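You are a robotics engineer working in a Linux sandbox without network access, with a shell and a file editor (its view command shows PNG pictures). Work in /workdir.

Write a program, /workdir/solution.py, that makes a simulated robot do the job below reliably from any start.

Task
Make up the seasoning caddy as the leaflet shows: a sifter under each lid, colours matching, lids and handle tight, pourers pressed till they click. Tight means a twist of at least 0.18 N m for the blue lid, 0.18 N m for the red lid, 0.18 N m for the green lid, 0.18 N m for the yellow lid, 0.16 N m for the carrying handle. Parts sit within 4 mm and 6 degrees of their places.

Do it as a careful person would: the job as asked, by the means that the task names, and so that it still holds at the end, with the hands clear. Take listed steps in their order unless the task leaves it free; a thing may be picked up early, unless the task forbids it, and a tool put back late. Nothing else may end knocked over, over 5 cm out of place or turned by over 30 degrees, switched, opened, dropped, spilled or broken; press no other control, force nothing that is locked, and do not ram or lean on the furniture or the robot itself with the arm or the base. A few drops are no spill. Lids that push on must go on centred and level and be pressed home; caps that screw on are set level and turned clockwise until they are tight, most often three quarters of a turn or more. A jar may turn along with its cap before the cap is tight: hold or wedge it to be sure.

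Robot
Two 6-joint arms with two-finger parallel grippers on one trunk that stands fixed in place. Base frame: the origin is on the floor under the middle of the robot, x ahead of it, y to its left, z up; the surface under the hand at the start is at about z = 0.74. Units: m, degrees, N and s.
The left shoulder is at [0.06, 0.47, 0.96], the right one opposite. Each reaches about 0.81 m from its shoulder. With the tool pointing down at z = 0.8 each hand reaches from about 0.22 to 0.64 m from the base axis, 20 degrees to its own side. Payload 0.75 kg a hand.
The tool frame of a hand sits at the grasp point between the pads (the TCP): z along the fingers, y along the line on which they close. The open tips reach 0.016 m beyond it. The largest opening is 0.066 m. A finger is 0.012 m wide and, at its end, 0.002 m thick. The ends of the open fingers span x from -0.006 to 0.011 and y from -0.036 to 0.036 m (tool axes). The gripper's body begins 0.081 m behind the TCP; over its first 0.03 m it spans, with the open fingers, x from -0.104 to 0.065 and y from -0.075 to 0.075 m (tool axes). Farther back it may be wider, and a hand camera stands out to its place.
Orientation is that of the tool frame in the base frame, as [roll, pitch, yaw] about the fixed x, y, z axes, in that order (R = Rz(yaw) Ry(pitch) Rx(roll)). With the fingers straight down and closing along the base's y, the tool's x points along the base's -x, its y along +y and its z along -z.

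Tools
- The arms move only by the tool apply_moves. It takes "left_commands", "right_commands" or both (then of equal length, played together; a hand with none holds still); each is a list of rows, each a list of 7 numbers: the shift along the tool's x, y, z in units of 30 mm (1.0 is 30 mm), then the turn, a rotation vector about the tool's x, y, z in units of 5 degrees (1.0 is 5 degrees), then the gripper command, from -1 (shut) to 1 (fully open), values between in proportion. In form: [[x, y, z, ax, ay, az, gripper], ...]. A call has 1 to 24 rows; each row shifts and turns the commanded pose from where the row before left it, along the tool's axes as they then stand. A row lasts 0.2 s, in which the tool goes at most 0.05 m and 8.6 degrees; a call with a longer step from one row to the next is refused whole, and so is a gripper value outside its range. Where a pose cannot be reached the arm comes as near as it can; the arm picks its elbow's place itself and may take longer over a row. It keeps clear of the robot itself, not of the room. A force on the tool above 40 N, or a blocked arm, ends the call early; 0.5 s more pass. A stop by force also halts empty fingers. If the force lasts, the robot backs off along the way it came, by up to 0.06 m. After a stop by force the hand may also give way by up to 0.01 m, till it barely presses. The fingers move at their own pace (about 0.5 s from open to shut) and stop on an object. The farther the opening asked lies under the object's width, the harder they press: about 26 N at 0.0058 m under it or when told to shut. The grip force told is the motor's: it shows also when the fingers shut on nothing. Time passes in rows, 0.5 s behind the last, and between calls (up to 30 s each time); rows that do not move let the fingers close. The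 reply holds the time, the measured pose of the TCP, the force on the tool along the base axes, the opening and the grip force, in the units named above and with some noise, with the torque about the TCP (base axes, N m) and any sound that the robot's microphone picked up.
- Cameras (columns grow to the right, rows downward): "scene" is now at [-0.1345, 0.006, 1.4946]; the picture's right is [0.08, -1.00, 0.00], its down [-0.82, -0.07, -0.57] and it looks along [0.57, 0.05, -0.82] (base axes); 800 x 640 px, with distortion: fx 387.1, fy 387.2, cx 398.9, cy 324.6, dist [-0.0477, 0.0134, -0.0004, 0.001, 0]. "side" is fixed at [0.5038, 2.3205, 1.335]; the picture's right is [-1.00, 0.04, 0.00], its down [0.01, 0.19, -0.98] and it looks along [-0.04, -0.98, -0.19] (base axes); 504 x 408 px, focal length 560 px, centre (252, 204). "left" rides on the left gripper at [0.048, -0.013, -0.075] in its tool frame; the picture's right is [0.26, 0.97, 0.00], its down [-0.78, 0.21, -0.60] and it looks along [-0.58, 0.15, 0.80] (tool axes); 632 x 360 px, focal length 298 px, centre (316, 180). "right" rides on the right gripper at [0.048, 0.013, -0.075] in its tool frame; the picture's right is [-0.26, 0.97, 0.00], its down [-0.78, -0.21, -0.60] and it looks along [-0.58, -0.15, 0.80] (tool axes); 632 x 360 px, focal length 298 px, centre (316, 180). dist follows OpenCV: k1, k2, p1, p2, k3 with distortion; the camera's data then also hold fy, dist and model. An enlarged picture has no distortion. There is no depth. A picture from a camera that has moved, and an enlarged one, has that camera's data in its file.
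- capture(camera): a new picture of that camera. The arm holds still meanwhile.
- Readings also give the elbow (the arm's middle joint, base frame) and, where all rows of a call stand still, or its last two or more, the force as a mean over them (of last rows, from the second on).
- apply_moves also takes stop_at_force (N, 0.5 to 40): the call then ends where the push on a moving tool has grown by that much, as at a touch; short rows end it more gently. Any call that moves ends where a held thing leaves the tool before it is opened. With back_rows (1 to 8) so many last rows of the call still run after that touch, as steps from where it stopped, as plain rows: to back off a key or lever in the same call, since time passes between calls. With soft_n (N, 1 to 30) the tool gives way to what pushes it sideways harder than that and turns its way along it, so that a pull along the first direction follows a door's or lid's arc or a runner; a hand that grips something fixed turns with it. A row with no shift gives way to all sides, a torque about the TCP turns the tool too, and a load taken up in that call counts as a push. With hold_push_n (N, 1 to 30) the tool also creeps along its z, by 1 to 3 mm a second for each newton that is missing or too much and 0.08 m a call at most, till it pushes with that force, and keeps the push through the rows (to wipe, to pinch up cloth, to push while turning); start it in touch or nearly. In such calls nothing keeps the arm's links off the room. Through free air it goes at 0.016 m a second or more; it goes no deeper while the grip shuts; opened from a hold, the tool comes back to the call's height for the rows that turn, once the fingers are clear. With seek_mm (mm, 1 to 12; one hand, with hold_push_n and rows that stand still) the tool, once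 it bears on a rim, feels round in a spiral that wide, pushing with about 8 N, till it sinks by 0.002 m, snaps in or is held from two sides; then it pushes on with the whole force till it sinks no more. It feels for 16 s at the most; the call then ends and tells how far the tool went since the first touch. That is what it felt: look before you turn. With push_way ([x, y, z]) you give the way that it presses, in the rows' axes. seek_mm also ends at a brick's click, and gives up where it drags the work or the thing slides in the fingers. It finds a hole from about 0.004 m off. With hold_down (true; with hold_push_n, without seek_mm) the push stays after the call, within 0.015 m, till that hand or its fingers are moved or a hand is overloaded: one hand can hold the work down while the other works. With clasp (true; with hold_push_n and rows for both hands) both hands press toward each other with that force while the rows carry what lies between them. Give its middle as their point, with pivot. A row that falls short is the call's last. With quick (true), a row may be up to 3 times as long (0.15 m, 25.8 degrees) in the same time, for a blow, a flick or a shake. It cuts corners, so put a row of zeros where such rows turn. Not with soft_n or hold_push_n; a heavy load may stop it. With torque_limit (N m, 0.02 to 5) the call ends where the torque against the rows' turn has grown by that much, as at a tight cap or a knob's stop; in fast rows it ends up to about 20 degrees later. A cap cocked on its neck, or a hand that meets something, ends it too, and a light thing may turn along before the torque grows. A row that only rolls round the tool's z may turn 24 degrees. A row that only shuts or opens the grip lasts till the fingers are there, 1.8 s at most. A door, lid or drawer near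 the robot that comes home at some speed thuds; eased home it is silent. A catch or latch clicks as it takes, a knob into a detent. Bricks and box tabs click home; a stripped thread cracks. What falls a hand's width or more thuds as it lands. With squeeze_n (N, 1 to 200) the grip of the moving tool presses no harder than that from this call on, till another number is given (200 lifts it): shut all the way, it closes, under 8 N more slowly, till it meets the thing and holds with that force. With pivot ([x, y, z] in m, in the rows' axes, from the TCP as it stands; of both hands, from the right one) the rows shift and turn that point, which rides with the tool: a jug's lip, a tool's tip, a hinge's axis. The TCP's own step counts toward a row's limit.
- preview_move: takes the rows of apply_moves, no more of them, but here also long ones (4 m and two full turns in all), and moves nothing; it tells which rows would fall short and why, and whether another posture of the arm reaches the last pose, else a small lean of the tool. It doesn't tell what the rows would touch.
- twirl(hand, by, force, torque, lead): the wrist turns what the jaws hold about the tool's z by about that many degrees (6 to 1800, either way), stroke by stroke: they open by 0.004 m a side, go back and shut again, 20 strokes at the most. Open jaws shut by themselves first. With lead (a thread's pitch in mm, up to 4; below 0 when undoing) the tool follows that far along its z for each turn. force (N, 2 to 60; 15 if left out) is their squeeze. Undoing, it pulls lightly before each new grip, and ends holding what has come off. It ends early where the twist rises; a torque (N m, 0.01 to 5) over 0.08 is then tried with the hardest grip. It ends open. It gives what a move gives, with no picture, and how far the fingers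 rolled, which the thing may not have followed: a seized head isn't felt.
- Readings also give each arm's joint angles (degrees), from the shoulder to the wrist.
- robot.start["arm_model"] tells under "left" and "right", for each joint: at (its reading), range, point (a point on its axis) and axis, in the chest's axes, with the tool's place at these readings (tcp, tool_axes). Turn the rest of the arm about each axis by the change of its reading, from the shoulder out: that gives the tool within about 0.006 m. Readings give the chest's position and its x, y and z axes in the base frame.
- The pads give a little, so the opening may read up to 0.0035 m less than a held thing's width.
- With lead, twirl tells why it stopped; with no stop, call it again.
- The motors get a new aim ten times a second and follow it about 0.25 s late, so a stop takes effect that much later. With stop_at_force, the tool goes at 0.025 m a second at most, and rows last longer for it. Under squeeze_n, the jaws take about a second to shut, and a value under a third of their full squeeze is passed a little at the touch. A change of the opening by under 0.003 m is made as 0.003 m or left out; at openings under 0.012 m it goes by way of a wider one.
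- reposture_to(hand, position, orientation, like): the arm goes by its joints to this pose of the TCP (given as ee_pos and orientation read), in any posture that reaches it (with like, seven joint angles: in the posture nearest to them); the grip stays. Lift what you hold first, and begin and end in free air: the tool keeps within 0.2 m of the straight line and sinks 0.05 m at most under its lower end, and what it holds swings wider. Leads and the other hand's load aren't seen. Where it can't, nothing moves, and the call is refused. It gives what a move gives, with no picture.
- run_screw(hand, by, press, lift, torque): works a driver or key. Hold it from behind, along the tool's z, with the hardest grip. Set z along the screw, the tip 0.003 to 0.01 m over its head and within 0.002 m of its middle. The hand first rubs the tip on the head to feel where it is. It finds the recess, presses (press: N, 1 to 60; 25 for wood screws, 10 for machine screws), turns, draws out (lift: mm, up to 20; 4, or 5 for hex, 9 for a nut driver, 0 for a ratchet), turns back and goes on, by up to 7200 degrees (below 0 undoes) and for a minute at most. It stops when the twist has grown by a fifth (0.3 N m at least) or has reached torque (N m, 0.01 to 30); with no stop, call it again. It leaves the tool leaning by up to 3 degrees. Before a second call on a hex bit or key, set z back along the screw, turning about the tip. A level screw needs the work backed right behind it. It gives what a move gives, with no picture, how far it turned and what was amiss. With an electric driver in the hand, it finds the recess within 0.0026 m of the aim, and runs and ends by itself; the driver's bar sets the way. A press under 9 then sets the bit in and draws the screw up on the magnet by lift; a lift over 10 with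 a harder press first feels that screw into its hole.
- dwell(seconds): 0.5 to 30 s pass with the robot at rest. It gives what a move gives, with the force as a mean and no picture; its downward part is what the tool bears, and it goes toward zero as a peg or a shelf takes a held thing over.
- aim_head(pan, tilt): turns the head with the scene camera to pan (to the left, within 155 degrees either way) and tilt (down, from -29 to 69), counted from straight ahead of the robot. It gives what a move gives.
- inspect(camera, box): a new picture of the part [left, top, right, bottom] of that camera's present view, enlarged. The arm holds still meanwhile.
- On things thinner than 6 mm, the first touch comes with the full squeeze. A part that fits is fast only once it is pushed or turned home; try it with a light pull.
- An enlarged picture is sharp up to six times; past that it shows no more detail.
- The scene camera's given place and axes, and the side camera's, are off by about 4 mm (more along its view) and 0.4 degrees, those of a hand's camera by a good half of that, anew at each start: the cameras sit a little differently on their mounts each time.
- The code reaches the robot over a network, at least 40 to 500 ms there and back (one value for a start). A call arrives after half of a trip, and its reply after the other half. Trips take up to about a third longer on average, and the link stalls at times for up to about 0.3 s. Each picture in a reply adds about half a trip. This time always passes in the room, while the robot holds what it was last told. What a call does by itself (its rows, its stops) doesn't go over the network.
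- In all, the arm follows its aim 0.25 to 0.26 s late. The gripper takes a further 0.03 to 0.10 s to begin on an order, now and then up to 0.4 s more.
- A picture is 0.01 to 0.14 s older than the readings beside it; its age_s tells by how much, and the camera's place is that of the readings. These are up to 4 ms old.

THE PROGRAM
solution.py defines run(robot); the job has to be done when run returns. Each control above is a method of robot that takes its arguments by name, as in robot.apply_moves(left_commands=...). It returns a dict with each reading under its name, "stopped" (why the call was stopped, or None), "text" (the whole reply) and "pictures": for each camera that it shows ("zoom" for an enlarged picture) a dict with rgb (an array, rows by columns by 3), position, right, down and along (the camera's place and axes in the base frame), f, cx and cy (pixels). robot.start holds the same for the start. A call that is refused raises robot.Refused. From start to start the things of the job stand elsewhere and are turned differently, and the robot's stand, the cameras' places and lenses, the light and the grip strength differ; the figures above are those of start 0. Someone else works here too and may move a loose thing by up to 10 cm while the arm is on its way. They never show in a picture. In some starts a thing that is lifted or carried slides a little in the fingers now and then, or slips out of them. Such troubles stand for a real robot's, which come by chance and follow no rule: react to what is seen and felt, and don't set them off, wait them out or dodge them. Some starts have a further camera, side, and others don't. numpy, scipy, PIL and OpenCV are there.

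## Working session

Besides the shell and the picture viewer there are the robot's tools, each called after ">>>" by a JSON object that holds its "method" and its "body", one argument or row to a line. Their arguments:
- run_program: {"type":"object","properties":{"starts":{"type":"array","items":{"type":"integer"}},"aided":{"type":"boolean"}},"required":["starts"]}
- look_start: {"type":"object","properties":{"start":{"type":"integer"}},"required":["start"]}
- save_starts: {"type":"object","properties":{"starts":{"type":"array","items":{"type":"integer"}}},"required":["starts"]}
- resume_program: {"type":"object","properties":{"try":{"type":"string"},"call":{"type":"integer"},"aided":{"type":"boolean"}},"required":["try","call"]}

Start 0 reads:
t: 0.0
left_ee_pos: [0.352, 0.0169, 0.9545]
left_orientation: [178.8, -0.8, 179.7]
left_force: [0.5, -0.2, 0.2]
left_ft_torque: [-0.03, 0.0, -0.03]
left_grip_width: 0.0659
left_grip_force: 0.0
left_joint angles: [57.2, 41.7, 0.0, 46.4, 0.1, 93.3, 56.8]
left_elbow: [0.1921, 0.2649, 1.144]
right_ee_pos: [0.411, -0.3319, 1.0499]
right_orientation: [-179.6, -1.0, -179.8]
right_force: [0.9, 0.2, 0.4]
right_ft_torque: [0.01, 0.03, -0.03]
right_grip_width: 0.0659
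right_grip_force: 0.0
right_joint angles: [21.5, 4.2, 0.0, 86.8, 0.0, 90.2, 21.3]
right_elbow: [0.1359, -0.44, 1.2548]
chest position: [-0.0001, 0.0002, 0.96]
chest axes: [[1.0, 0.0, 0.0], [0.0, 1.0, 0.0], [0.0, 0.0, 1.0]]
head pan, tilt: [4.7, 55.0]
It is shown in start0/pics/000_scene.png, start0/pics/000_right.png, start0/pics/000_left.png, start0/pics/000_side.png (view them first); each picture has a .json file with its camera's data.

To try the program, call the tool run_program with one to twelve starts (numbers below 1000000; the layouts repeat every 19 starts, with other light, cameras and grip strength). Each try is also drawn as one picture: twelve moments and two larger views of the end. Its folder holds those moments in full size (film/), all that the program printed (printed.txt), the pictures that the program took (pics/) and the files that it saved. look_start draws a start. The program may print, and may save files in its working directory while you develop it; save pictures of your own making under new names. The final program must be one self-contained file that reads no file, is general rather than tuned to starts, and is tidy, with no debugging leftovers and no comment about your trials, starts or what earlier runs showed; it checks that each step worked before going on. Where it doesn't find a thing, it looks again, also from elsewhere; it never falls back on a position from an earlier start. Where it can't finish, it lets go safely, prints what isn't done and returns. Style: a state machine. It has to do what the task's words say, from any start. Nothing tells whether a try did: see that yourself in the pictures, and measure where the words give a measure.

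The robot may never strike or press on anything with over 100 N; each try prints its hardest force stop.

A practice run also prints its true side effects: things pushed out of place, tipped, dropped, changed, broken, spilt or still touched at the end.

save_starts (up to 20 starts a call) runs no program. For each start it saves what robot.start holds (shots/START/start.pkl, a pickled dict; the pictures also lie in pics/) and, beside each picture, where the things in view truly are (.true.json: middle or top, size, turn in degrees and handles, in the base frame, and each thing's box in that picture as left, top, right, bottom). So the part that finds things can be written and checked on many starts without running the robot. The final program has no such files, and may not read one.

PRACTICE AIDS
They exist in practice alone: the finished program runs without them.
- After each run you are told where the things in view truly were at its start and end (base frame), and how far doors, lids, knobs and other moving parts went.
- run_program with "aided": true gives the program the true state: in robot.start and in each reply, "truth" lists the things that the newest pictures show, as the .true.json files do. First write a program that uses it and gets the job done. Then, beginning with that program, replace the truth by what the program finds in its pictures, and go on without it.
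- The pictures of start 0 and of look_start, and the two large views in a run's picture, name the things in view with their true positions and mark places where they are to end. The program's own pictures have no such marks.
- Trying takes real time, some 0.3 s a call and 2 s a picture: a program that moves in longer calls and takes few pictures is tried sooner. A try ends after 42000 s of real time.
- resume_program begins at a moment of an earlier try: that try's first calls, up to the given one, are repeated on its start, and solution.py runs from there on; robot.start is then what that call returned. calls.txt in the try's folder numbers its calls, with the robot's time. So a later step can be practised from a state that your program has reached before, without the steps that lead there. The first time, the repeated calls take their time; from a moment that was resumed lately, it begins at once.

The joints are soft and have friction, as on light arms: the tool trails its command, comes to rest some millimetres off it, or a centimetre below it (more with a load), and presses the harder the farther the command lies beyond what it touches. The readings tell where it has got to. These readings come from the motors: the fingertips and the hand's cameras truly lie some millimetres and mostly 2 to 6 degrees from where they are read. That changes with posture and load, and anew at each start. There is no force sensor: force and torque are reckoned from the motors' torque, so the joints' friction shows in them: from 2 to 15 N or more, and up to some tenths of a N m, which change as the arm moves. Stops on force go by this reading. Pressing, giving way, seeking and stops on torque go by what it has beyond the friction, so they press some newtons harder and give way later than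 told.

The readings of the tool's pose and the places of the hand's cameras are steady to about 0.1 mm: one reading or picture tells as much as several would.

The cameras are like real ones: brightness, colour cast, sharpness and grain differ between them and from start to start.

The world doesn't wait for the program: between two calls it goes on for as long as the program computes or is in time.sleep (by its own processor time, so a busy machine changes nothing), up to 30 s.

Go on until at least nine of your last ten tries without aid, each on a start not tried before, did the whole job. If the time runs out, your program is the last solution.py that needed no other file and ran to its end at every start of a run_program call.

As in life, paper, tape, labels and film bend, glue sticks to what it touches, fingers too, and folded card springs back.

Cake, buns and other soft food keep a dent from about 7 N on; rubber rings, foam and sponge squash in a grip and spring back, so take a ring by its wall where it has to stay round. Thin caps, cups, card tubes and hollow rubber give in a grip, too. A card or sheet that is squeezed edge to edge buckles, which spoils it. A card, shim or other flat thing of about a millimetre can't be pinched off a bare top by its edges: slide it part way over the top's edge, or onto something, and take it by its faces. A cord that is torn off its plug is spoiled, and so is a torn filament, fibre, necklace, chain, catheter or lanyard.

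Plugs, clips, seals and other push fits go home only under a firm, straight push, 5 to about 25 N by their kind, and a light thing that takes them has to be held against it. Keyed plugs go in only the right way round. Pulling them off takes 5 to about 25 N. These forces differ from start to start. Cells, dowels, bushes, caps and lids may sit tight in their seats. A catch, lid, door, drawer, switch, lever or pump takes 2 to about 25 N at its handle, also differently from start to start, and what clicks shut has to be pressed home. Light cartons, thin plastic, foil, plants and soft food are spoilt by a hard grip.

```bash
cd /workdir; ls -laR . | head -60; cat start0/pics/*.json; nproc; free -g; python3 -V
```

```text
.:
total 16
drwxr-xr-x  4 agent agent 4096 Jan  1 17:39 .
drwxr-xr-x 22 root  root  4096 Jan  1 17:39 ..
drwxr-xr-x  2 agent agent 4096 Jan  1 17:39 pics
drwxr-xr-x  3 agent agent 4096 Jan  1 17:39 start0

./pics:
total 8
drwxr-xr-x 2 agent agent 4096 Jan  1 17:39 .
drwxr-xr-x 4 agent agent 4096 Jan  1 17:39 ..

./start0:
total 12
drwxr-xr-x 3 agent agent 4096 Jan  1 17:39 .
drwxr-xr-x 4 agent agent 4096 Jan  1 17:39 ..
drwxr-xr-x 2 agent agent 4096 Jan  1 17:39 pics

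./start0/pics:
total 1724
drwxr-xr-x 2 agent agent   4096 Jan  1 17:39 .
drwxr-xr-x 3 agent agent   4096 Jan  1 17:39 ..
-rw-r--r-- 1 agent agent    193 Jan  1  1970 000_left.json
-rw-r--r-- 1 agent agent 333202 Jan  1  1970 000_left.png
-rw-r--r-- 1 agent agent    199 Jan  1  1970 000_right.json
-rw-r--r-- 1 agent agent 323484 Jan  1  1970 000_right.png
-rw-r--r-- 1 agent agent    276 Jan  1  1970 000_scene.json
-rw-r--r-- 1 agent agent 776590 Jan  1  1970 000_scene.png
-rw-r--r-- 1 agent agent    195 Jan  1  1970 000_side.json
-rw-r--r-- 1 agent agent 301421 Jan  1  1970 000_side.png
{"position": [0.306, 0.003, 1.0302], "right": [-0.2499, 0.968, 0.0246], "down": [0.786, 0.1879, 0.589], "along": [0.5654, 0.1664, -0.8078], "f": 298.3, "cx": 316.0, "cy": 180.0, "age_s": 0.039}{"position": [0.366, -0.3184, 1.126], "right": [0.2536, 0.9673, -0.0115], "down": [0.7879, -0.1995, 0.5826], "along": [0.5612, -0.1568, -0.8126], "f": 298.3, "cx": 316.0, "cy": 180.0, "age_s": 0.022}{"position": [-0.1345, 0.006, 1.4946], "right": [0.0822, -0.9966, 0.0], "down": [-0.8167, -0.0674, -0.5731], "along": [0.5712, 0.0471, -0.8195], "f": 387.1, "cx": 398.9, "cy": 324.6, "fy": 387.2, "dist": [-0.0477, 0.0134, -0.0004, 0.001, 0], "model": "radial", "age_s": 0.046}{"position": [0.5038, 2.3205, 1.335], "right": [-0.999, 0.044, 0.0], "down": [0.0085, 0.1924, -0.9813], "along": [-0.0432, -0.9803, -0.1926], "f": 560.5, "cx": 252.0, "cy": 204.0, "age_s": 0.063}2
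               total        used        free      shared  buff/cache   available
Mem:               3           0           3           0           0           3
Swap:              0           0           0
Python 3.13.15
```

View /workdir/start0/pics/000_scene.png

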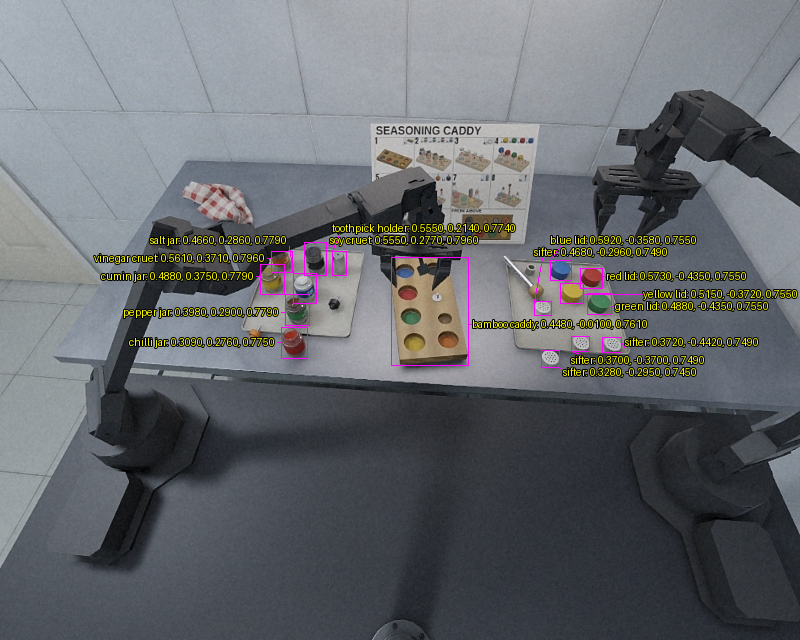

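View /workdir/start0/pics/000_right.png

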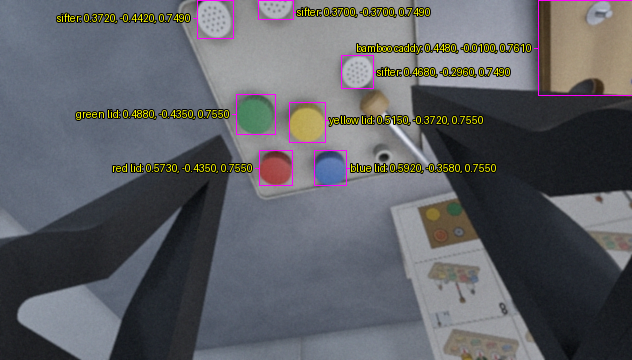

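View /workdir/start0/pics/000_left.png

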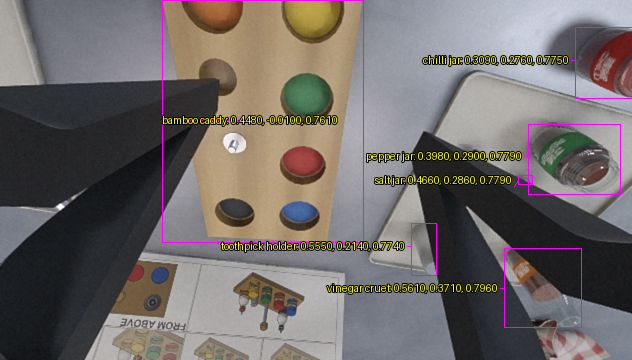

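View /workdir/start0/pics/000_side.png

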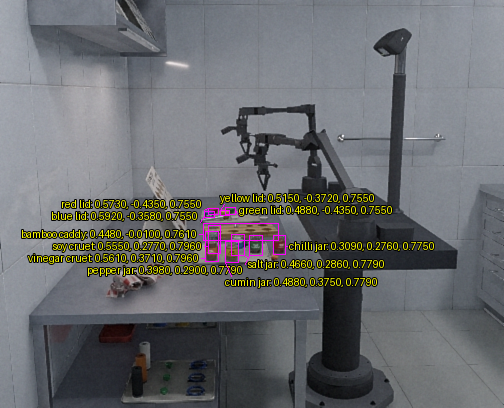

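>>> {"method": "save_starts", "body": {
  "starts": [0,1,2,3,4,5,6,7,8,9,10,11,12,13,14,15,16,17,18]
}}

```text
shots/0: start.pkl, pics/000_scene.true.json, pics/000_right.true.json, pics/000_left.true.json, pics/000_side.true.json
shots/1: start.pkl, pics/000_scene.true.json, pics/000_right.true.json, pics/000_left.true.json, pics/000_side.true.json
shots/2: start.pkl, pics/000_scene.true.json, pics/000_right.true.json, pics/000_left.true.json, pics/000_side.true.json
shots/3: start.pkl, pics/000_scene.true.json, pics/000_right.true.json, pics/000_left.true.json, pics/000_side.true.json
shots/4: start.pkl, pics/000_scene.true.json, pics/000_right.true.json, pics/000_left.true.json, pics/000_side.true.json
shots/5: start.pkl, pics/000_scene.true.json, pics/000_right.true.json, pics/000_left.true.json, pics/000_side.true.json
shots/6: start.pkl, pics/000_scene.true.json, pics/000_right.true.json, pics/000_left.true.json, pics/000_side.true.json
shots/7: start.pkl, pics/000_scene.true.json, pics/000_right.true.json, pics/000_left.true.json, pics/000_side.true.json
shots/8: start.pkl, pics/000_scene.true.json, pics/000_right.true.json, pics/000_left.true.json, pics/000_side.true.json
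shots/9: start.pkl, pics/000_scene.true.json, pics/000_right.true.json, pics/000_left.true.json, pics/000_side.true.json
shots/10: start.pkl, pics/000_scene.true.json, pics/000_right.true.json, pics/000_left.true.json, pics/000_side.true.json
shots/11: start.pkl, pics/000_scene.true.json, pics/000_right.true.json, pics/000_left.true.json, pics/000_side.true.json
shots/12: start.pkl, pics/000_scene.true.json, pics/000_right.true.json, pics/000_left.true.json, pics/000_side.true.json
shots/13: start.pkl, pics/000_scene.true.json, pics/000_right.true.json, pics/000_left.true.json, pics/000_side.true.json
shots/14: start.pkl, pics/000_scene.true.json, pics/000_right.true.json, pics/000_left.true.json, pics/000_side.true.json
shots/15: start.pkl, pics/000_scene.true.json, pics/000_right.true.json, pics/000_left.true.json, pics/000_side.true.json
shots/16: start.pkl, pics/000_scene.true.json, pics/000_right.true.json, pics/000_left.true.json, pics/000_side.true.json
shots/17: start.pkl, pics/000_scene.true.json, pics/000_right.true.json, pics/000_left.true.json, pics/000_side.true.json
shots/18: start.pkl, pics/000_scene.true.json, pics/000_right.true.json, pics/000_left.true.json, pics/000_side.true.json
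```

```bash
cd /workdir; ls -R shots | head -40; cat shots/0/pics/*scene.true.json
```

```text
shots:
0
1
10
11
12
13
14
15
16
17
18
2
3
4
5
6
7
8
9

shots/0:
pics
start.pkl

shots/0/pics:
000_left.json
000_left.png
000_left.true.json
000_right.json
000_right.png
000_right.true.json
000_scene.json
000_scene.png
000_scene.true.json
000_side.json
000_side.png
000_side.true.json

shots/1:
{"time_s": 0.0, "things": [{"name": "bamboo caddy", "centre": [0.448, -0.01, 0.761], "size": [0.3, 0.15, 0.042], "yaw": -170.0, "tilt": 0, "foot_top_z": [0.74, 0.782], "box": [391, 257, 468, 365]}, {"name": "salt jar", "centre": [0.466, 0.286, 0.779], "size": [0.046, 0.046, 0.07], "yaw": 54.0, "tilt": 0, "foot_top_z": [0.744, 0.814], "box": [293, 273, 316, 303]}, {"name": "sifter", "centre": [0.468, -0.296, 0.749], "size": [0.038, 0.038, 0.01], "yaw": -125.0, "tilt": 0, "foot_top_z": [0.744, 0.754], "box": [534, 301, 551, 315]}, {"name": "chilli jar", "centre": [0.309, 0.276, 0.775], "size": [0.046, 0.046, 0.07], "yaw": -66.0, "tilt": 0, "foot_top_z": [0.74, 0.81], "box": [281, 327, 307, 358]}, {"name": "sifter", "centre": [0.37, -0.37, 0.749], "size": [0.038, 0.038, 0.01], "yaw": 69.0, "tilt": 0, "foot_top_z": [0.744, 0.754], "box": [571, 336, 589, 351]}, {"name": "pepper jar", "centre": [0.398, 0.29, 0.779], "size": [0.046, 0.046, 0.07], "yaw": -90.0, "tilt": 0, "foot_top_z": [0.744, 0.814], "box": [285, 294, 309, 325]}, {"name": "sifter", "centre": [0.372, -0.442, 0.749], "size": [0.038, 0.038, 0.01], "yaw": 88.0, "tilt": 0, "foot_top_z": [0.744, 0.754], "box": [602, 337, 621, 352]}, {"name": "cumin jar", "centre": [0.488, 0.375, 0.779], "size": [0.046, 0.046, 0.07], "yaw": -90.0, "tilt": 0, "foot_top_z": [0.744, 0.814], "box": [260, 264, 284, 294]}, {"name": "sifter", "centre": [0.328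, -0.295, 0.745], "size": [0.038, 0.038, 0.01], "yaw": 90.0, "tilt": 0, "foot_top_z": [0.74, 0.75], "box": [541, 350, 559, 367]}, {"name": "soy cruet", "centre": [0.555, 0.277, 0.796], "size": [0.044, 0.044, 0.104], "yaw": 126.0, "tilt": 0, "foot_top_z": [0.744, 0.848], "box": [304, 242, 326, 275]}, {"name": "vinegar cruet", "centre": [0.561, 0.371, 0.796], "size": [0.044, 0.044, 0.104], "yaw": -94.0, "tilt": 0, "foot_top_z": [0.744, 0.848], "box": [271, 251, 292, 272]}, {"name": "toothpick holder", "centre": [0.555, 0.214, 0.774], "size": [0.03, 0.03, 0.061], "yaw": -81.0, "tilt": 0, "foot_top_z": [0.744, 0.805], "box": [332, 251, 346, 275]}, {"name": "blue lid", "centre": [0.592, -0.358, 0.755], "size": [0.047, 0.047, 0.023], "yaw": -87.0, "tilt": 0, "foot_top_z": [0.744, 0.767], "box": [550, 260, 571, 280]}, {"name": "red lid", "centre": [0.573, -0.435, 0.755], "size": [0.047, 0.047, 0.023], "yaw": -90.0, "tilt": 0, "foot_top_z": [0.744, 0.767], "box": [580, 268, 602, 288]}, {"name": "green lid", "centre": [0.488, -0.435, 0.755], "size": [0.047, 0.047, 0.023], "yaw": -90.0, "tilt": 0, "foot_top_z": [0.744, 0.767], "box": [587, 293, 611, 314]}, {"name": "yellow lid", "centre": [0.515, -0.372, 0.755], "size": [0.047, 0.047, 0.023], "yaw": 86.0, "tilt": 0, "foot_top_z": [0.744, 0.767], "box": [560, 283, 583, 303]}]}
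```

```bash
cd /workdir; python3 -c "
import pickle,json,numpy as np
s=pickle.load(open('shots/0/start.pkl','rb'))
for k,v in s.items():
    if k=='pictures':
        for c,p in v.items():
            print(c,{kk:(vv if kk!='rgb' else vv.shape) for kk,vv in p.items()})
    else: print(k,repr(v))
"
python3 -c "
import json,glob
for i in range(19):
    th={}
    for f in glob.glob(f'/workdir/shots/{i}/pics/*.true.json'):
        for t in json.load(open(f))['things']:
            th[(t['name'],tuple(t['centre']))]=t
    print('---',i)
    for k in sorted(th): print('  ',k[0],k[1],th[k]['size'],th[k]['yaw'],th[k]['tilt'],{a:b for a,b in th[k].items() if a not in ('name','centre','size','yaw','tilt','box','foot_top_z')})
" | head -120; pip list 2>/dev/null
```

```text
stopped None
text 't: 0.0\nleft_ee_pos: [0.352, 0.0169, 0.9545]\nleft_orientation: [178.8, -0.8, 179.7]\nleft_force: [0.5, -0.2, 0.2]\nleft_ft_torque: [-0.03, 0.0, -0.03]\nleft_grip_width: 0.0659\nleft_grip_force: 0.0\nleft_joint angles: [57.2, 41.7, 0.0, 46.4, 0.1, 93.3, 56.8]\nleft_elbow: [0.1921, 0.2649, 1.144]\nright_ee_pos: [0.411, -0.3319, 1.0499]\nright_orientation: [-179.6, -1.0, -179.8]\nright_force: [0.9, 0.2, 0.4]\nright_ft_torque: [0.01, 0.03, -0.03]\nright_grip_width: 0.0659\nright_grip_force: 0.0\nright_joint angles: [21.5, 4.2, 0.0, 86.8, 0.0, 90.2, 21.3]\nright_elbow: [0.1359, -0.44, 1.2548]\nchest position: [-0.0001, 0.0002, 0.96]\nchest axes: [[1.0, 0.0, 0.0], [0.0, 1.0, 0.0], [0.0, 0.0, 1.0]]\nhead pan, tilt: [4.7, 55.0]'
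t 0.0
left_ee_pos [0.352, 0.0169, 0.9545]
left_orientation [178.8, -0.8, 179.7]
left_force [0.5, -0.2, 0.2]
left_ft_torque [-0.03, 0.0, -0.03]
left_grip_width 0.0659
left_grip_force 0.0
left_joint angles [57.2, 41.7, 0.0, 46.4, 0.1, 93.3, 56.8]
left_elbow [0.1921, 0.2649, 1.144]
right_ee_pos [0.411, -0.3319, 1.0499]
right_orientation [-179.6, -1.0, -179.8]
right_force [0.9, 0.2, 0.4]
right_ft_torque [0.01, 0.03, -0.03]
right_grip_width 0.0659
right_grip_force 0.0
right_joint angles [21.5, 4.2, 0.0, 86.8, 0.0, 90.2, 21.3]
right_elbow [0.1359, -0.44, 1.2548]
chest position [-0.0001, 0.0002, 0.96]
chest axes [[1.0, 0.0, 0.0], [0.0, 1.0, 0.0], [0.0, 0.0, 1.0]]
head pan, tilt [4.7, 55.0]
scene {'position': array([-0.1345,  0.006 ,  1.4946]), 'right': array([ 0.0822, -0.9966,  0.    ]), 'down': array([-0.8167, -0.0674, -0.5731]), 'along': array([ 0.5712,  0.0471, -0.8195]), 'f': 387.1, 'cx': 398.9, 'cy': 324.6, 'fy': 387.2, 'dist': array([-0.0477,  0.0134, -0.0004,  0.001 ,  0.    ]), 'model': 'radial', 'age_s': 0.046, 'rgb': (640, 800, 3)}
right {'position': array([ 0.366 , -0.3184,  1.126 ]), 'right': array([ 0.2536,  0.9673, -0.0115]), 'down': array([ 0.7879, -0.1995,  0.5826]), 'along': array([ 0.5612, -0.1568, -0.8126]), 'f': 298.3, 'cx': 316.0, 'cy': 180.0, 'age_s': 0.022, 'rgb': (360, 632, 3)}
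left {'position': array([0.306 , 0.003 , 1.0302]), 'right': array([-0.2499,  0.968 ,  0.0246]), 'down': array([0.786 , 0.1879, 0.589 ]), 'along': array([ 0.5654,  0.1664, -0.8078]), 'f': 298.3, 'cx': 316.0, 'cy': 180.0, 'age_s': 0.039, 'rgb': (360, 632, 3)}
side {'position': array([0.5038, 2.3205, 1.335 ]), 'right': array([-0.999,  0.044,  0.   ]), 'down': array([ 0.0085,  0.1924, -0.9813]), 'along': array([-0.0432, -0.9803, -0.1926]), 'f': 560.5, 'cx': 252.0, 'cy': 204.0, 'age_s': 0.063, 'rgb': (408, 504, 3)}
arm_model {'left': {'at': [57.19, 41.72, 0.01, 46.38, 0.05, 93.35, 56.84], 'range': [[-175.0, 175.0], [-104.0, 70.0], [0.0, 0.0], [2.0, 178.0], [-175.0, 175.0], [-105.0, 126.0], [-175.0, 175.0]], 'point': [[0.06, 0.47, -0.0481], [0.06, 0.47, 0.0], [0.06, 0.47, 0.0], [0.1923, 0.2649, 0.1843], [0.3006, 0.0969, 0.1909], [0.3547, 0.0129, 0.1942], [0.3532, 0.015, 0.0895]], 'axis': [[0.0, 0.0, -1.0], [0.8405, 0.5419, 0.0], [0.0, 0.0, 0.0], [0.8405, 0.5419, 0.0], [-0.5416, 0.84, -0.0332], [0.8405, 0.5418, -0.0009], [0.0145, -0.0207, 0.9997]], 'slides': [False, False, False, False, False, False, False], 'tcp': [0.3519, 0.017, -0.0054], 'tool_axes': [[-0.9999, 0.0052, 0.0138], [0.0055, 0.9998, 0.0206], [-0.0137, 0.0207, -0.9997]]}, 'right': {'at': [21.47, 4.16, 0.01, 86.82, 0.01, 90.19, 21.26], 'range': [[-175.0, 175.0], [-104.0, 70.0], [0.0, 0.0], [2.0, 178.0], [-175.0, 175.0], [-105.0, 126.0], [-175.0, 175.0]], 'point': [[0.06, -0.47, -0.048], [0.06, -0.47, 0.0], [0.06, -0.47, 0.0], [0.1355, -0.4403, 0.2949], [0.3216, -0.3671, 0.2915], [0.4147, -0.3305, 0.2898], [0.4127, -0.3313, 0.185]], 'axis': [[0.0, 0.0, 1.0], [-0.366, 0.9306, 0.0], [0.0, 0.0, 0.0], [-0.366, 0.9306, 0.0], [0.9305, 0.3659, -0.0171], [-0.366, 0.9306, 0.0001], [-0.019, -0.0074, -0.9998]], 'slides': [False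, False, False, False, False, False, False], 'tcp': [0.4109, -0.332, 0.0901], 'tool_axes': [[-0.9998, -0.0028, 0.0183], [-0.003, 1.0, -0.0073], [-0.0182, -0.0074, -0.9998]]}}
--- 0
   bamboo caddy (0.448, -0.01, 0.761) [0.3, 0.15, 0.042] -170.0 0 {}
   blue lid (0.592, -0.358, 0.755) [0.047, 0.047, 0.023] -87.0 0 {}
   chilli jar (0.309, 0.276, 0.775) [0.046, 0.046, 0.07] -66.0 0 {}
   cumin jar (0.488, 0.375, 0.779) [0.046, 0.046, 0.07] -90.0 0 {}
   green lid (0.488, -0.435, 0.755) [0.047, 0.047, 0.023] -90.0 0 {}
   pepper jar (0.398, 0.29, 0.779) [0.046, 0.046, 0.07] -90.0 0 {}
   red lid (0.573, -0.435, 0.755) [0.047, 0.047, 0.023] -90.0 0 {}
   salt jar (0.466, 0.286, 0.779) [0.046, 0.046, 0.07] 54.0 0 {}
   sifter (0.328, -0.295, 0.745) [0.038, 0.038, 0.01] 90.0 0 {}
   sifter (0.37, -0.37, 0.749) [0.038, 0.038, 0.01] 69.0 0 {}
   sifter (0.372, -0.442, 0.749) [0.038, 0.038, 0.01] 88.0 0 {}
   sifter (0.468, -0.296, 0.749) [0.038, 0.038, 0.01] -125.0 0 {}
   soy cruet (0.555, 0.277, 0.796) [0.044, 0.044, 0.104] 126.0 0 {}
   toothpick holder (0.555, 0.214, 0.774) [0.03, 0.03, 0.061] -81.0 0 {}
   vinegar cruet (0.561, 0.371, 0.796) [0.044, 0.044, 0.104] -94.0 0 {}
   yellow lid (0.515, -0.372, 0.755) [0.047, 0.047, 0.023] 86.0 0 {}
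--- 1
   bamboo caddy (0.452, 0.16, 0.761) [0.3, 0.15, 0.042] -177.0 0 {}
   blue lid (0.488, -0.165, 0.755) [0.047, 0.047, 0.023] -90.0 0 {}
   chilli jar (0.384, 0.466, 0.779) [0.046, 0.046, 0.07] -155.0 0 {}
   cumin jar (0.488, 0.475, 0.779) [0.046, 0.046, 0.07] -90.0 0 {}
   green lid (0.495, -0.276, 0.755) [0.047, 0.047, 0.023] 76.0 0 {}
   pepper jar (0.376, 0.38, 0.779) [0.046, 0.046, 0.07] -91.0 0 {}
   red lid (0.589, -0.337, 0.755) [0.047, 0.047, 0.023] 3.0 0 {}
   salt jar (0.488, 0.305, 0.779) [0.046, 0.046, 0.07] -90.0 0 {}
   sifter (0.325, -0.182, 0.745) [0.038, 0.038, 0.01] -35.0 0 {}
   sifter (0.388, -0.328, 0.749) [0.038, 0.038, 0.01] 85.0 0 {}
   sifter (0.398, -0.217, 0.749) [0.038, 0.038, 0.01] -90.0 0 {}
   sifter (0.398, -0.151, 0.749) [0.038, 0.038, 0.01] -90.0 0 {}
   soy cruet (0.549, 0.37, 0.796) [0.044, 0.044, 0.104] -13.0 0 {}
   toothpick holder (0.561, 0.287, 0.774) [0.03, 0.03, 0.061] 18.0 0 {}
   vinegar cruet (0.578, 0.475, 0.796) [0.044, 0.044, 0.104] -90.0 0 {}
   yellow lid (0.564, -0.25, 0.755) [0.047, 0.047, 0.023] 93.0 0 {}
--- 2
   bamboo caddy (0.433, 0.011, 0.761) [0.3, 0.15, 0.042] -126.0 0 {}
   blue lid (0.49, -0.237, 0.755) [0.047, 0.047, 0.023] -88.0 0 {}
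   chilli jar (0.388, 0.426, 0.779) [0.046, 0.046, 0.07] 3.0 0 {}
   cumin jar (0.493, 0.371, 0.779) [0.046, 0.046, 0.07] -79.0 0 {}
   green lid (0.495, -0.407, 0.755) [0.047, 0.047, 0.023] -88.0 0 {}
   pepper jar (0.379, 0.357, 0.779) [0.046, 0.046, 0.07] -59.0 0 {}
   red lid (0.6, -0.304, 0.755) [0.047, 0.047, 0.023] 50.0 0 {}
   salt jar (0.493, 0.253, 0.779) [0.046, 0.046, 0.07] 91.0 0 {}
   sifter (0.399, -0.226, 0.749) [0.038, 0.038, 0.01] -88.0 0 {}
   sifter (0.405, -0.424, 0.749) [0.038, 0.038, 0.01] -88.0 0 {}
   sifter (0.416, -0.348, 0.749) [0.038, 0.038, 0.01] -107.0 0 {}
   sifter (0.423, -0.285, 0.749) [0.038, 0.038, 0.01] 62.0 0 {}
   soy cruet (0.576, 0.325, 0.796) [0.044, 0.044, 0.104] -91.0 0 {}
   toothpick holder (0.597, 0.269, 0.774) [0.03, 0.03, 0.061] 163.0 0 {}
   vinegar cruet (0.577, 0.41, 0.796) [0.044, 0.044, 0.104] -91.0 0 {}
   yellow lid (0.522, -0.339, 0.755) [0.047, 0.047, 0.023] 15.0 0 {}
--- 3
   bamboo caddy (0.44, 0.164, 0.761) [0.3, 0.15, 0.042] 173.0 0 {}
   blue lid (0.518, -0.069, 0.755) [0.047, 0.047, 0.023] -36.0 0 {}
   chilli jar (0.411, 0.59, 0.779) [0.046, 0.046, 0.07] 147.0 0 {}
   cumin jar (0.488, 0.575, 0.779) [0.046, 0.046, 0.07] -90.0 0 {}
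   green lid (0.488, -0.235, 0.755) [0.047, 0.047, 0.023] -90.0 0 {}
   pepper jar (0.393, 0.479, 0.779) [0.046, 0.046, 0.07] -57.0 0 {}
   red lid (0.598, -0.181, 0.755) [0.047, 0.047, 0.023] -126.0 0 {}
   salt jar (0.325, 0.402, 0.775) [0.046, 0.046, 0.07] 58.0 0 {}
   sifter (0.325, -0.148, 0.745) [0.038, 0.038, 0.01] -94.0 0 {}
   sifter (0.398, -0.117, 0.749) [0.038, 0.038, 0.01] -90.0 0 {}
   sifter (0.418, -0.204, 0.749) [0.038, 0.038, 0.01] 171.0 0 {}
   sifter (0.436, -0.046, 0.749) [0.038, 0.038, 0.01] 28.0 0 {}
   soy cruet (0.666, 0.596, 0.792) [0.044, 0.044, 0.104] 162.0 0 {}
   toothpick holder (0.602, 0.38, 0.774) [0.03, 0.03, 0.061] -118.0 0 {}
   vinegar cruet (0.578, 0.575, 0.796) [0.044, 0.044, 0.104] -90.0 0 {}
   yellow lid (0.488, -0.15, 0.755) [0.047, 0.047, 0.023] -90.0 0 {}
--- 4
   bamboo caddy (0.447, 0.159, 0.761) [0.3, 0.15, 0.042] -161.0 0 {}
   blue lid (0.488, -0.115, 0.755) [0.047, 0.047, 0.023] -90.0 0 {}
   chilli jar (0.398, 0.525, 0.779) [0.046, 0.046, 0.07] -90.0 0 {}
   cumin jar (0.324, 0.474, 0.775) [0.046, 0.046, 0.07] -115.0 0 {}
   green lid (0.488, -0.285, 0.755) [0.047, 0.047, 0.023] -90.0 0 {}
   pepper jar (0.413, 0.453, 0.779) [0.046, 0.046, 0.07] -60.0 0 {}
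   red lid (0.595, -0.196, 0.755) [0.047, 0.047, 0.023] 49.0 0 {}
   salt jar (0.47, 0.352, 0.779) [0.046, 0.046, 0.07] -64.0 0 {}
   sifter (0.327, -0.303, 0.745) [0.038, 0.038, 0.01] -53.0 0 {}
   sifter (0.398, -0.299, 0.749) [0.038, 0.038, 0.01] -90.0 0 {}
   sifter (0.398, -0.167, 0.749) [0.038, 0.038, 0.01] -90.0 0 {}
   sifter (0.398, -0.101, 0.749) [0.038, 0.038, 0.01] -90.0 0 {}
   soy cruet (0.562, 0.449, 0.796) [0.044, 0.044, 0.104] 101.0 0 {}
   toothpick holder (0.553, 0.372, 0.774) [0.03, 0.03, 0.061] -30.0 0 {}
   vinegar cruet (0.666, 0.524, 0.792) [0.044, 0.044, 0.104] 48.0 0 {}
   yellow lid (0.468, -0.212, 0.755) [0.047, 0.047, 0.023] 28.0 0 {}
--- 5
   bamboo caddy (0.468, 0.01, 0.761) [0.3, 0.15, 0.042] -83.0 0 {}
   blue lid (0.399, -0.237, 0.755) [0.047, 0.047, 0.023] -29.0 0 {}
   chilli jar (0.39, 0.347, 0.779) [0.046, 0.046, 0.07] -64.0 0 {}
   cumin jar (0.333, 0.441, 0.779) [0.046, 0.046, 0.07] -159.0 0 {}
   green lid (0.423, -0.398, 0.755) [0.047, 0.047, 0.023] 129.0 0 {}
   pepper jar (0.271, 0.346, 0.775) [0.046, 0.046, 0.07] -176.0 0 {}
   red lid (0.517, -0.39, 0.755) [0.047, 0.047, 0.023] -88.0 0 {}
   salt jar (0.405, 0.255, 0.779) [0.046, 0.046, 0.07] 111.0 0 {}
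   sifter (0.314, -0.34, 0.749) [0.038, 0.038, 0.01] -178.0 0 {}
   sifter (0.335, -0.212, 0.749) [0.038, 0.038, 0.01] -88.0 0 {}
   sifter (0.356, -0.411, 0.749) [0.038, 0.038, 0.01] 169.0 0 {}
   sifter (0.499, -0.295, 0.749) [0.038, 0.038, 0.01] 127.0 0 {}
   soy cruet (0.521, 0.404, 0.796) [0.044, 0.044, 0.104] 108.0 0 {}
   toothpick holder (0.539, 0.284, 0.774) [0.03, 0.03, 0.061] -110.0 0 {}
   vinegar cruet (0.616, 0.459, 0.792) [0.044, 0.044, 0.104] 40.0 0 {}
   yellow lid (0.429, -0.308, 0.755) [0.047, 0.047, 0.023] -88.0 0 {}
--- 6
   bamboo caddy (0.492, 0.094, 0.761) [0.3, 0.15, 0.042] 162.0 0 {}
   blue lid (0.538, -0.165, 0.755) [0.047, 0.047, 0.023] -90.0 0 {}
   chilli jar (0.425, 0.489, 0.779) [0.046, 0.046, 0.07] -117.0 0 {}
   cumin jar (0.533, 0.449, 0.779) [0.046, 0.046, 0.07] -15.0 0 {}
   green lid (0.538, -0.335, 0.755) [0.047, 0.047, 0.023] -90.0 0 {}
   pepper jar (0.448, 0.39, 0.779) [0.046, 0.046, 0.07] -90.0 0 {}
   red lid (0.45, -0.188, 0.755) [0.047, 0.047, 0.023] 22.0 0 {}
   salt jar (0.513, 0.316, 0.779) [0.046, 0.046, 0.07] 66.0 0 {}
   sifter (0.379, -0.238, 0.745) [0.038, 0.038, 0.01] -170.0 0 {}
   sifter (0.443, -0.323, 0.749) [0.038, 0.038, 0.01] -108.0 0 {}
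   sifter (0.473, -0.258, 0.749) [0.038, 0.038, 0.01] 56.0 0 {}
   sifter (0.615, -0.271, 0.749) [0.038, 0.038, 0.01] -148.0 0 {}
   soy cruet (0.606, 0.367, 0.796) [0.044, 0.044, 0.104] 56.0 0 {}
   toothpick holder (0.608, 0.299, 0.774) [0.03, 0.03, 0.061] 58.0 0 {}
   vinegar cruet (0.602, 0.465, 0.796) [0.044, 0.044, 0.104] 67.0 0 {}
   yellow lid (0.538, -0.25, 0.755) [0.047, 0.047, 0.023] -90.0 0 {}
--- 7Traceback (most recent call last):
  File "<string>", line 9, in <module>
    for k in sorted(th): print('  ',k[0],k[1],th[k]['size'],th[k]['yaw'],th[k]['tilt'],{a:b for a,b in th[k].items() if a not in ('name','centre','size','yaw','tilt','box','foot_top_z')})
                         ~~~~~^^^^^^^^^^^^^^^^^^^^^^^^^^^^^^^^^^^^^^^^^^^^^^^^^^^^^^^^^^^^^^^^^^^^^^^^^^^^^^^^^^^^^^^^^^^^^^^^^^^^^^^^^^^^^^^^^^^^^^^^^^^^^^^^^^^^^^^^^^^^^^^^^^^^^^^^^^^^^
BrokenPipeError: [Errno 32] Broken pipe
```

```bash
cd /workdir; mkdir -p tmp; python3 -c "
from PIL import Image
for g in range(4):
    W=Image.new('RGB',(1600,1920//3*3))
    for j,i in enumerate(range(g*6,min(19,g*6+6))):
        W.paste(Image.open(f'shots/{i}/pics/000_scene.png'),((j%2)*800,(j//2)*640))
    W.save(f'tmp/m{g}.png')
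"
```

```text
(no output)
```

View /workdir/tmp/m0.png

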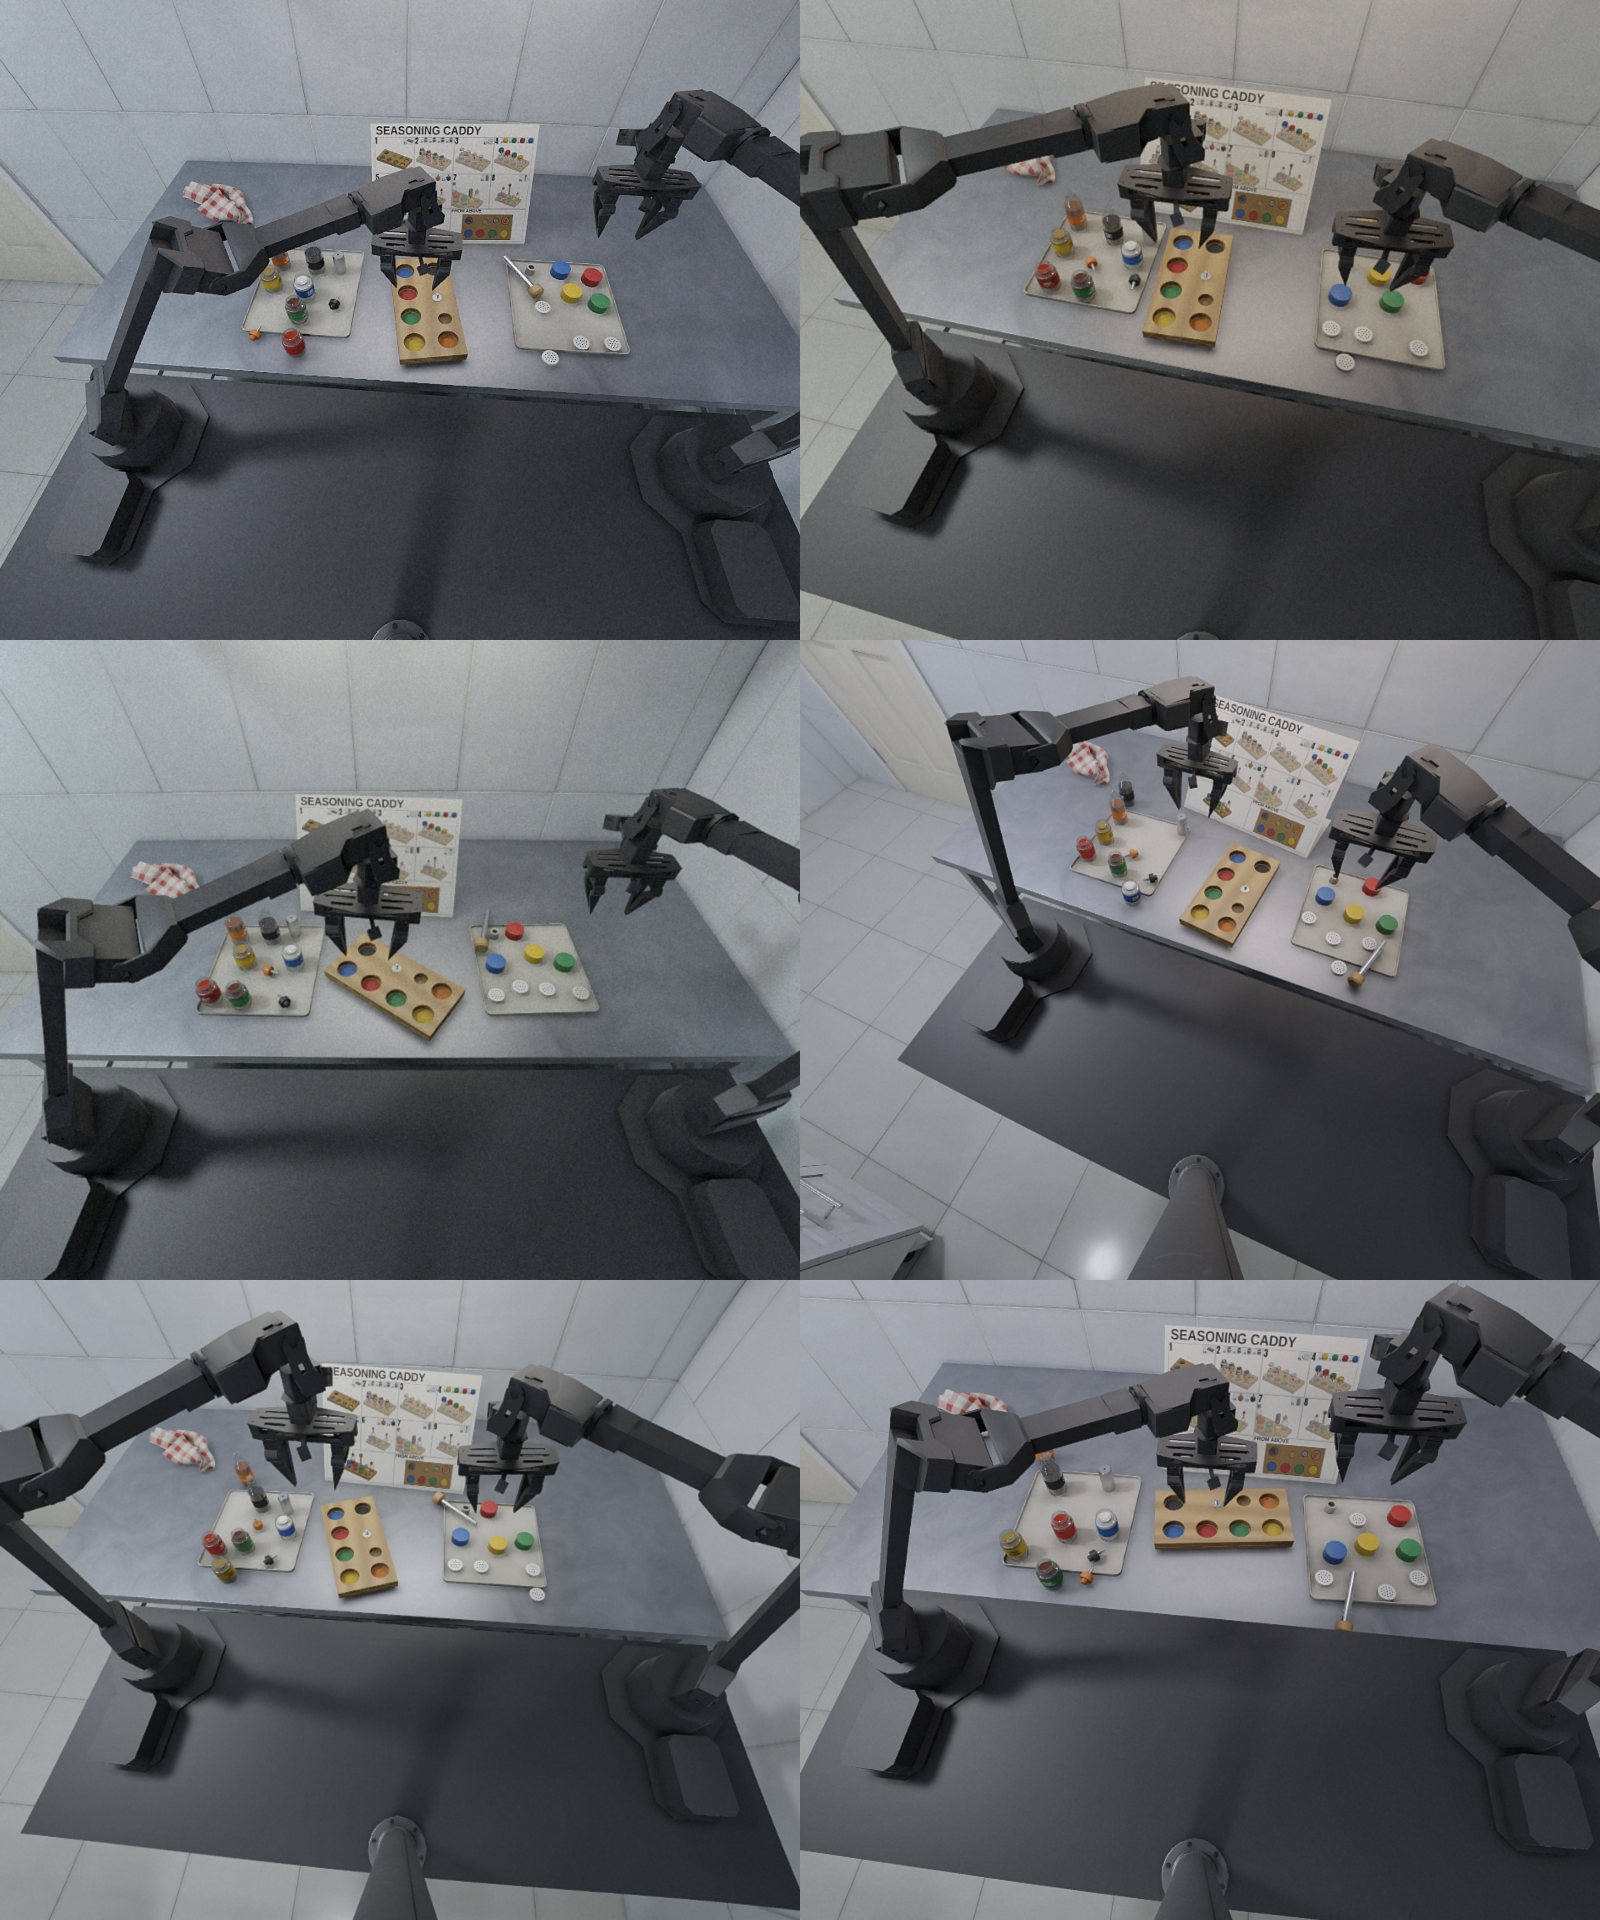

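```bash
cd /workdir; python3 -c "
from PIL import Image
import pickle,numpy as np
ims=[]
for i in range(6,19):
    s=pickle.load(open(f'shots/{i}/start.pkl','rb'))
    p=s['pictures']['scene']
    def pr(X):
        d=np.array(X)-p['position']; z=d@p['along']
        return p['cx']+p['f']*(d@p['right'])/z, p['cy']+p['f']*(d@p['down'])/z
    u,v=pr([0.48,0.1,0.76])
    ims.append(Image.fromarray(p['rgb']).crop((int(u-260),int(v-140),int(u+260),int(v+120))))
    print(i,list(s['pictures']),s['head pan, tilt'],s['left_ee_pos'],s['right_ee_pos'],p['position'],p['f'])
W=Image.new('RGB',(1560,260*5))
for j,im in enumerate(ims): W.paste(im,((j%3)*520,(j//3)*260))
W.save('tmp/m1.png')
import json,glob
names={}
for f in glob.glob('shots/*/pics/*.true.json'):
    for t in json.load(open(f))['things']:
        names.setdefault(t['name'],[]).append(t)
for n,l in names.items():
    c=np.array([t['centre'] for t in l])
    print(n,len(l),l[0]['size'],c.min(0),c.max(0), set(t['tilt'] for t in l))
"; python3 -c "import cv2,scipy,numpy;print(cv2.__version__,scipy.__version__,numpy.__version__)"; python3 -c "import matplotlib" ; python3 -c "import torch"; python3 -c "import sklearn"; which gcc g++ cc
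```

```text
6 ['scene', 'right', 'left', 'side'] [11.0, 44.6] [0.2784, 0.0796, 1.0779] [0.3857, -0.1576, 0.9824] [-0.126   0.0157  1.5087] 421.4
7 ['scene', 'right', 'left', 'side'] [4.6, 39.9] [0.2845, 0.0481, 1.0558] [0.3007, -0.187, 1.0799] [-0.1212  0.0069  1.5157] 335.3
8 ['scene', 'right', 'left', 'side'] [-2.2, 53.8] [0.352, 0.0057, 0.9534] [0.3316, -0.3139, 1.04] [-0.133  -0.0028  1.4961] 386.6
9 ['scene', 'right', 'left', 'side'] [-6.1, 42.7] [0.342, 0.0884, 1.0325] [0.335, -0.2896, 0.9814] [-0.1234 -0.009   1.5116] 351.2
10 ['scene', 'right', 'left', 'side'] [15.8, 59.7] [0.3765, 0.1798, 0.9926] [0.2772, -0.0811, 1.0624] [-0.1419  0.0185  1.4888] 361.8
11 ['scene', 'right', 'left', 'side'] [3.0, 44.1] [0.3322, 0.1195, 1.0189] [0.3788, -0.1742, 0.9785] [-0.1241  0.0044  1.5095] 368.4
12 ['scene', 'right', 'left', 'side'] [12.0, 50.5] [0.3832, 0.1654, 0.9568] [0.3183, -0.1525, 1.013] [-0.1314  0.0161  1.5005] 380.3
13 ['scene', 'right', 'left', 'side'] [5.4, 53.1] [0.3537, -0.0126, 0.9581] [0.341, -0.3041, 0.9941] [-0.1326  0.0071  1.497 ] 331.8
14 ['scene', 'right', 'left', 'side'] [11.8, 45.4] [0.3978, 0.1272, 0.956] [0.3658, -0.2019, 1.0339] [-0.1269  0.0168  1.5076] 378.9
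15 ['scene', 'right', 'left', 'side'] [18.5, 59.8] [0.3157, 0.1604, 1.0291] [0.2808, -0.0658, 1.0749] [-0.143   0.0214  1.4887] 339.4
16 ['scene', 'right', 'left', 'side'] [-1.8, 52.0] [0.2779, 0.081, 1.0785] [0.3473, -0.2318, 1.033] [-0.1312 -0.0024  1.4985] 438.3
17 ['scene', 'right', 'left', 'side'] [-5.2, 46.8] [0.3517, 0.0134, 0.9529] [0.3365, -0.2481, 1.0297] [-0.1267 -0.0073  1.5056] 390.5
18 ['scene', 'right', 'left', 'side'] [7.2, 54.1] [0.2847, 0.0491, 1.0401] [0.3004, -0.1863, 1.0825] [-0.1339  0.0093  1.4957] 329.9
bamboo caddy 76 [0.3, 0.15, 0.042] [ 0.424 -0.03   0.761] [0.531 0.171 0.761] {0}
salt jar 76 [0.046, 0.046, 0.07] [0.325 0.19  0.775] [0.538 0.482 0.779] {0}
sifter 304 [0.038, 0.038, 0.01] [ 0.314 -0.454  0.745] [ 0.645 -0.046  0.749] {0}
chilli jar 76 [0.046, 0.046, 0.07] [0.273 0.276 0.775] [0.522 0.59  0.779] {0}
pepper jar 76 [0.046, 0.046, 0.07] [0.271 0.277 0.775] [0.457 0.528 0.779] {0}
cumin jar 76 [0.046, 0.046, 0.07] [0.324 0.231 0.775] [0.542 0.575 0.779] {0}
soy cruet 76 [0.044, 0.044, 0.104] [0.521 0.25  0.792] [0.666 0.596 0.796] {0}
vinegar cruet 76 [0.044, 0.044, 0.104] [0.528 0.371 0.792] [0.666 0.575 0.796] {0}
toothpick holder 76 [0.03, 0.03, 0.061] [0.506 0.209 0.77 ] [0.642 0.405 0.774] {0}
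blue lid 76 [0.047, 0.047, 0.023] [ 0.399 -0.358  0.755] [ 0.592 -0.061  0.755] {0}
red lid 76 [0.047, 0.047, 0.023] [ 0.45  -0.455  0.755] [ 0.626 -0.181  0.755] {0}
green lid 76 [0.047, 0.047, 0.023] [ 0.423 -0.452  0.755] [ 0.538 -0.235  0.755] {0}
yellow lid 76 [0.047, 0.047, 0.023] [ 0.407 -0.372  0.755] [ 0.564 -0.13   0.755] {0}
4.12.0 1.16.1 2.3.5Traceback (most recent call last):
  File "<string>", line 1, in <module>
    import matplotlib
ModuleNotFoundError: No module named 'matplotlib'
Traceback (most recent call last):
  File "<string>", line 1, in <module>
    import torch
ModuleNotFoundError: No module named 'torch'
Traceback (most recent call last):
  File "<string>", line 1, in <module>
    import sklearn
ModuleNotFoundError: No module named 'sklearn'
which: no gcc in (/usr/local/sbin:/usr/local/bin:/usr/sbin:/usr/bin:/sbin:/bin)
which: no g++ in (/usr/local/sbin:/usr/local/bin:/usr/sbin:/usr/bin:/sbin:/bin)
which: no cc in (/usr/local/sbin:/usr/local/bin:/usr/sbin:/usr/bin:/sbin:/bin)
```

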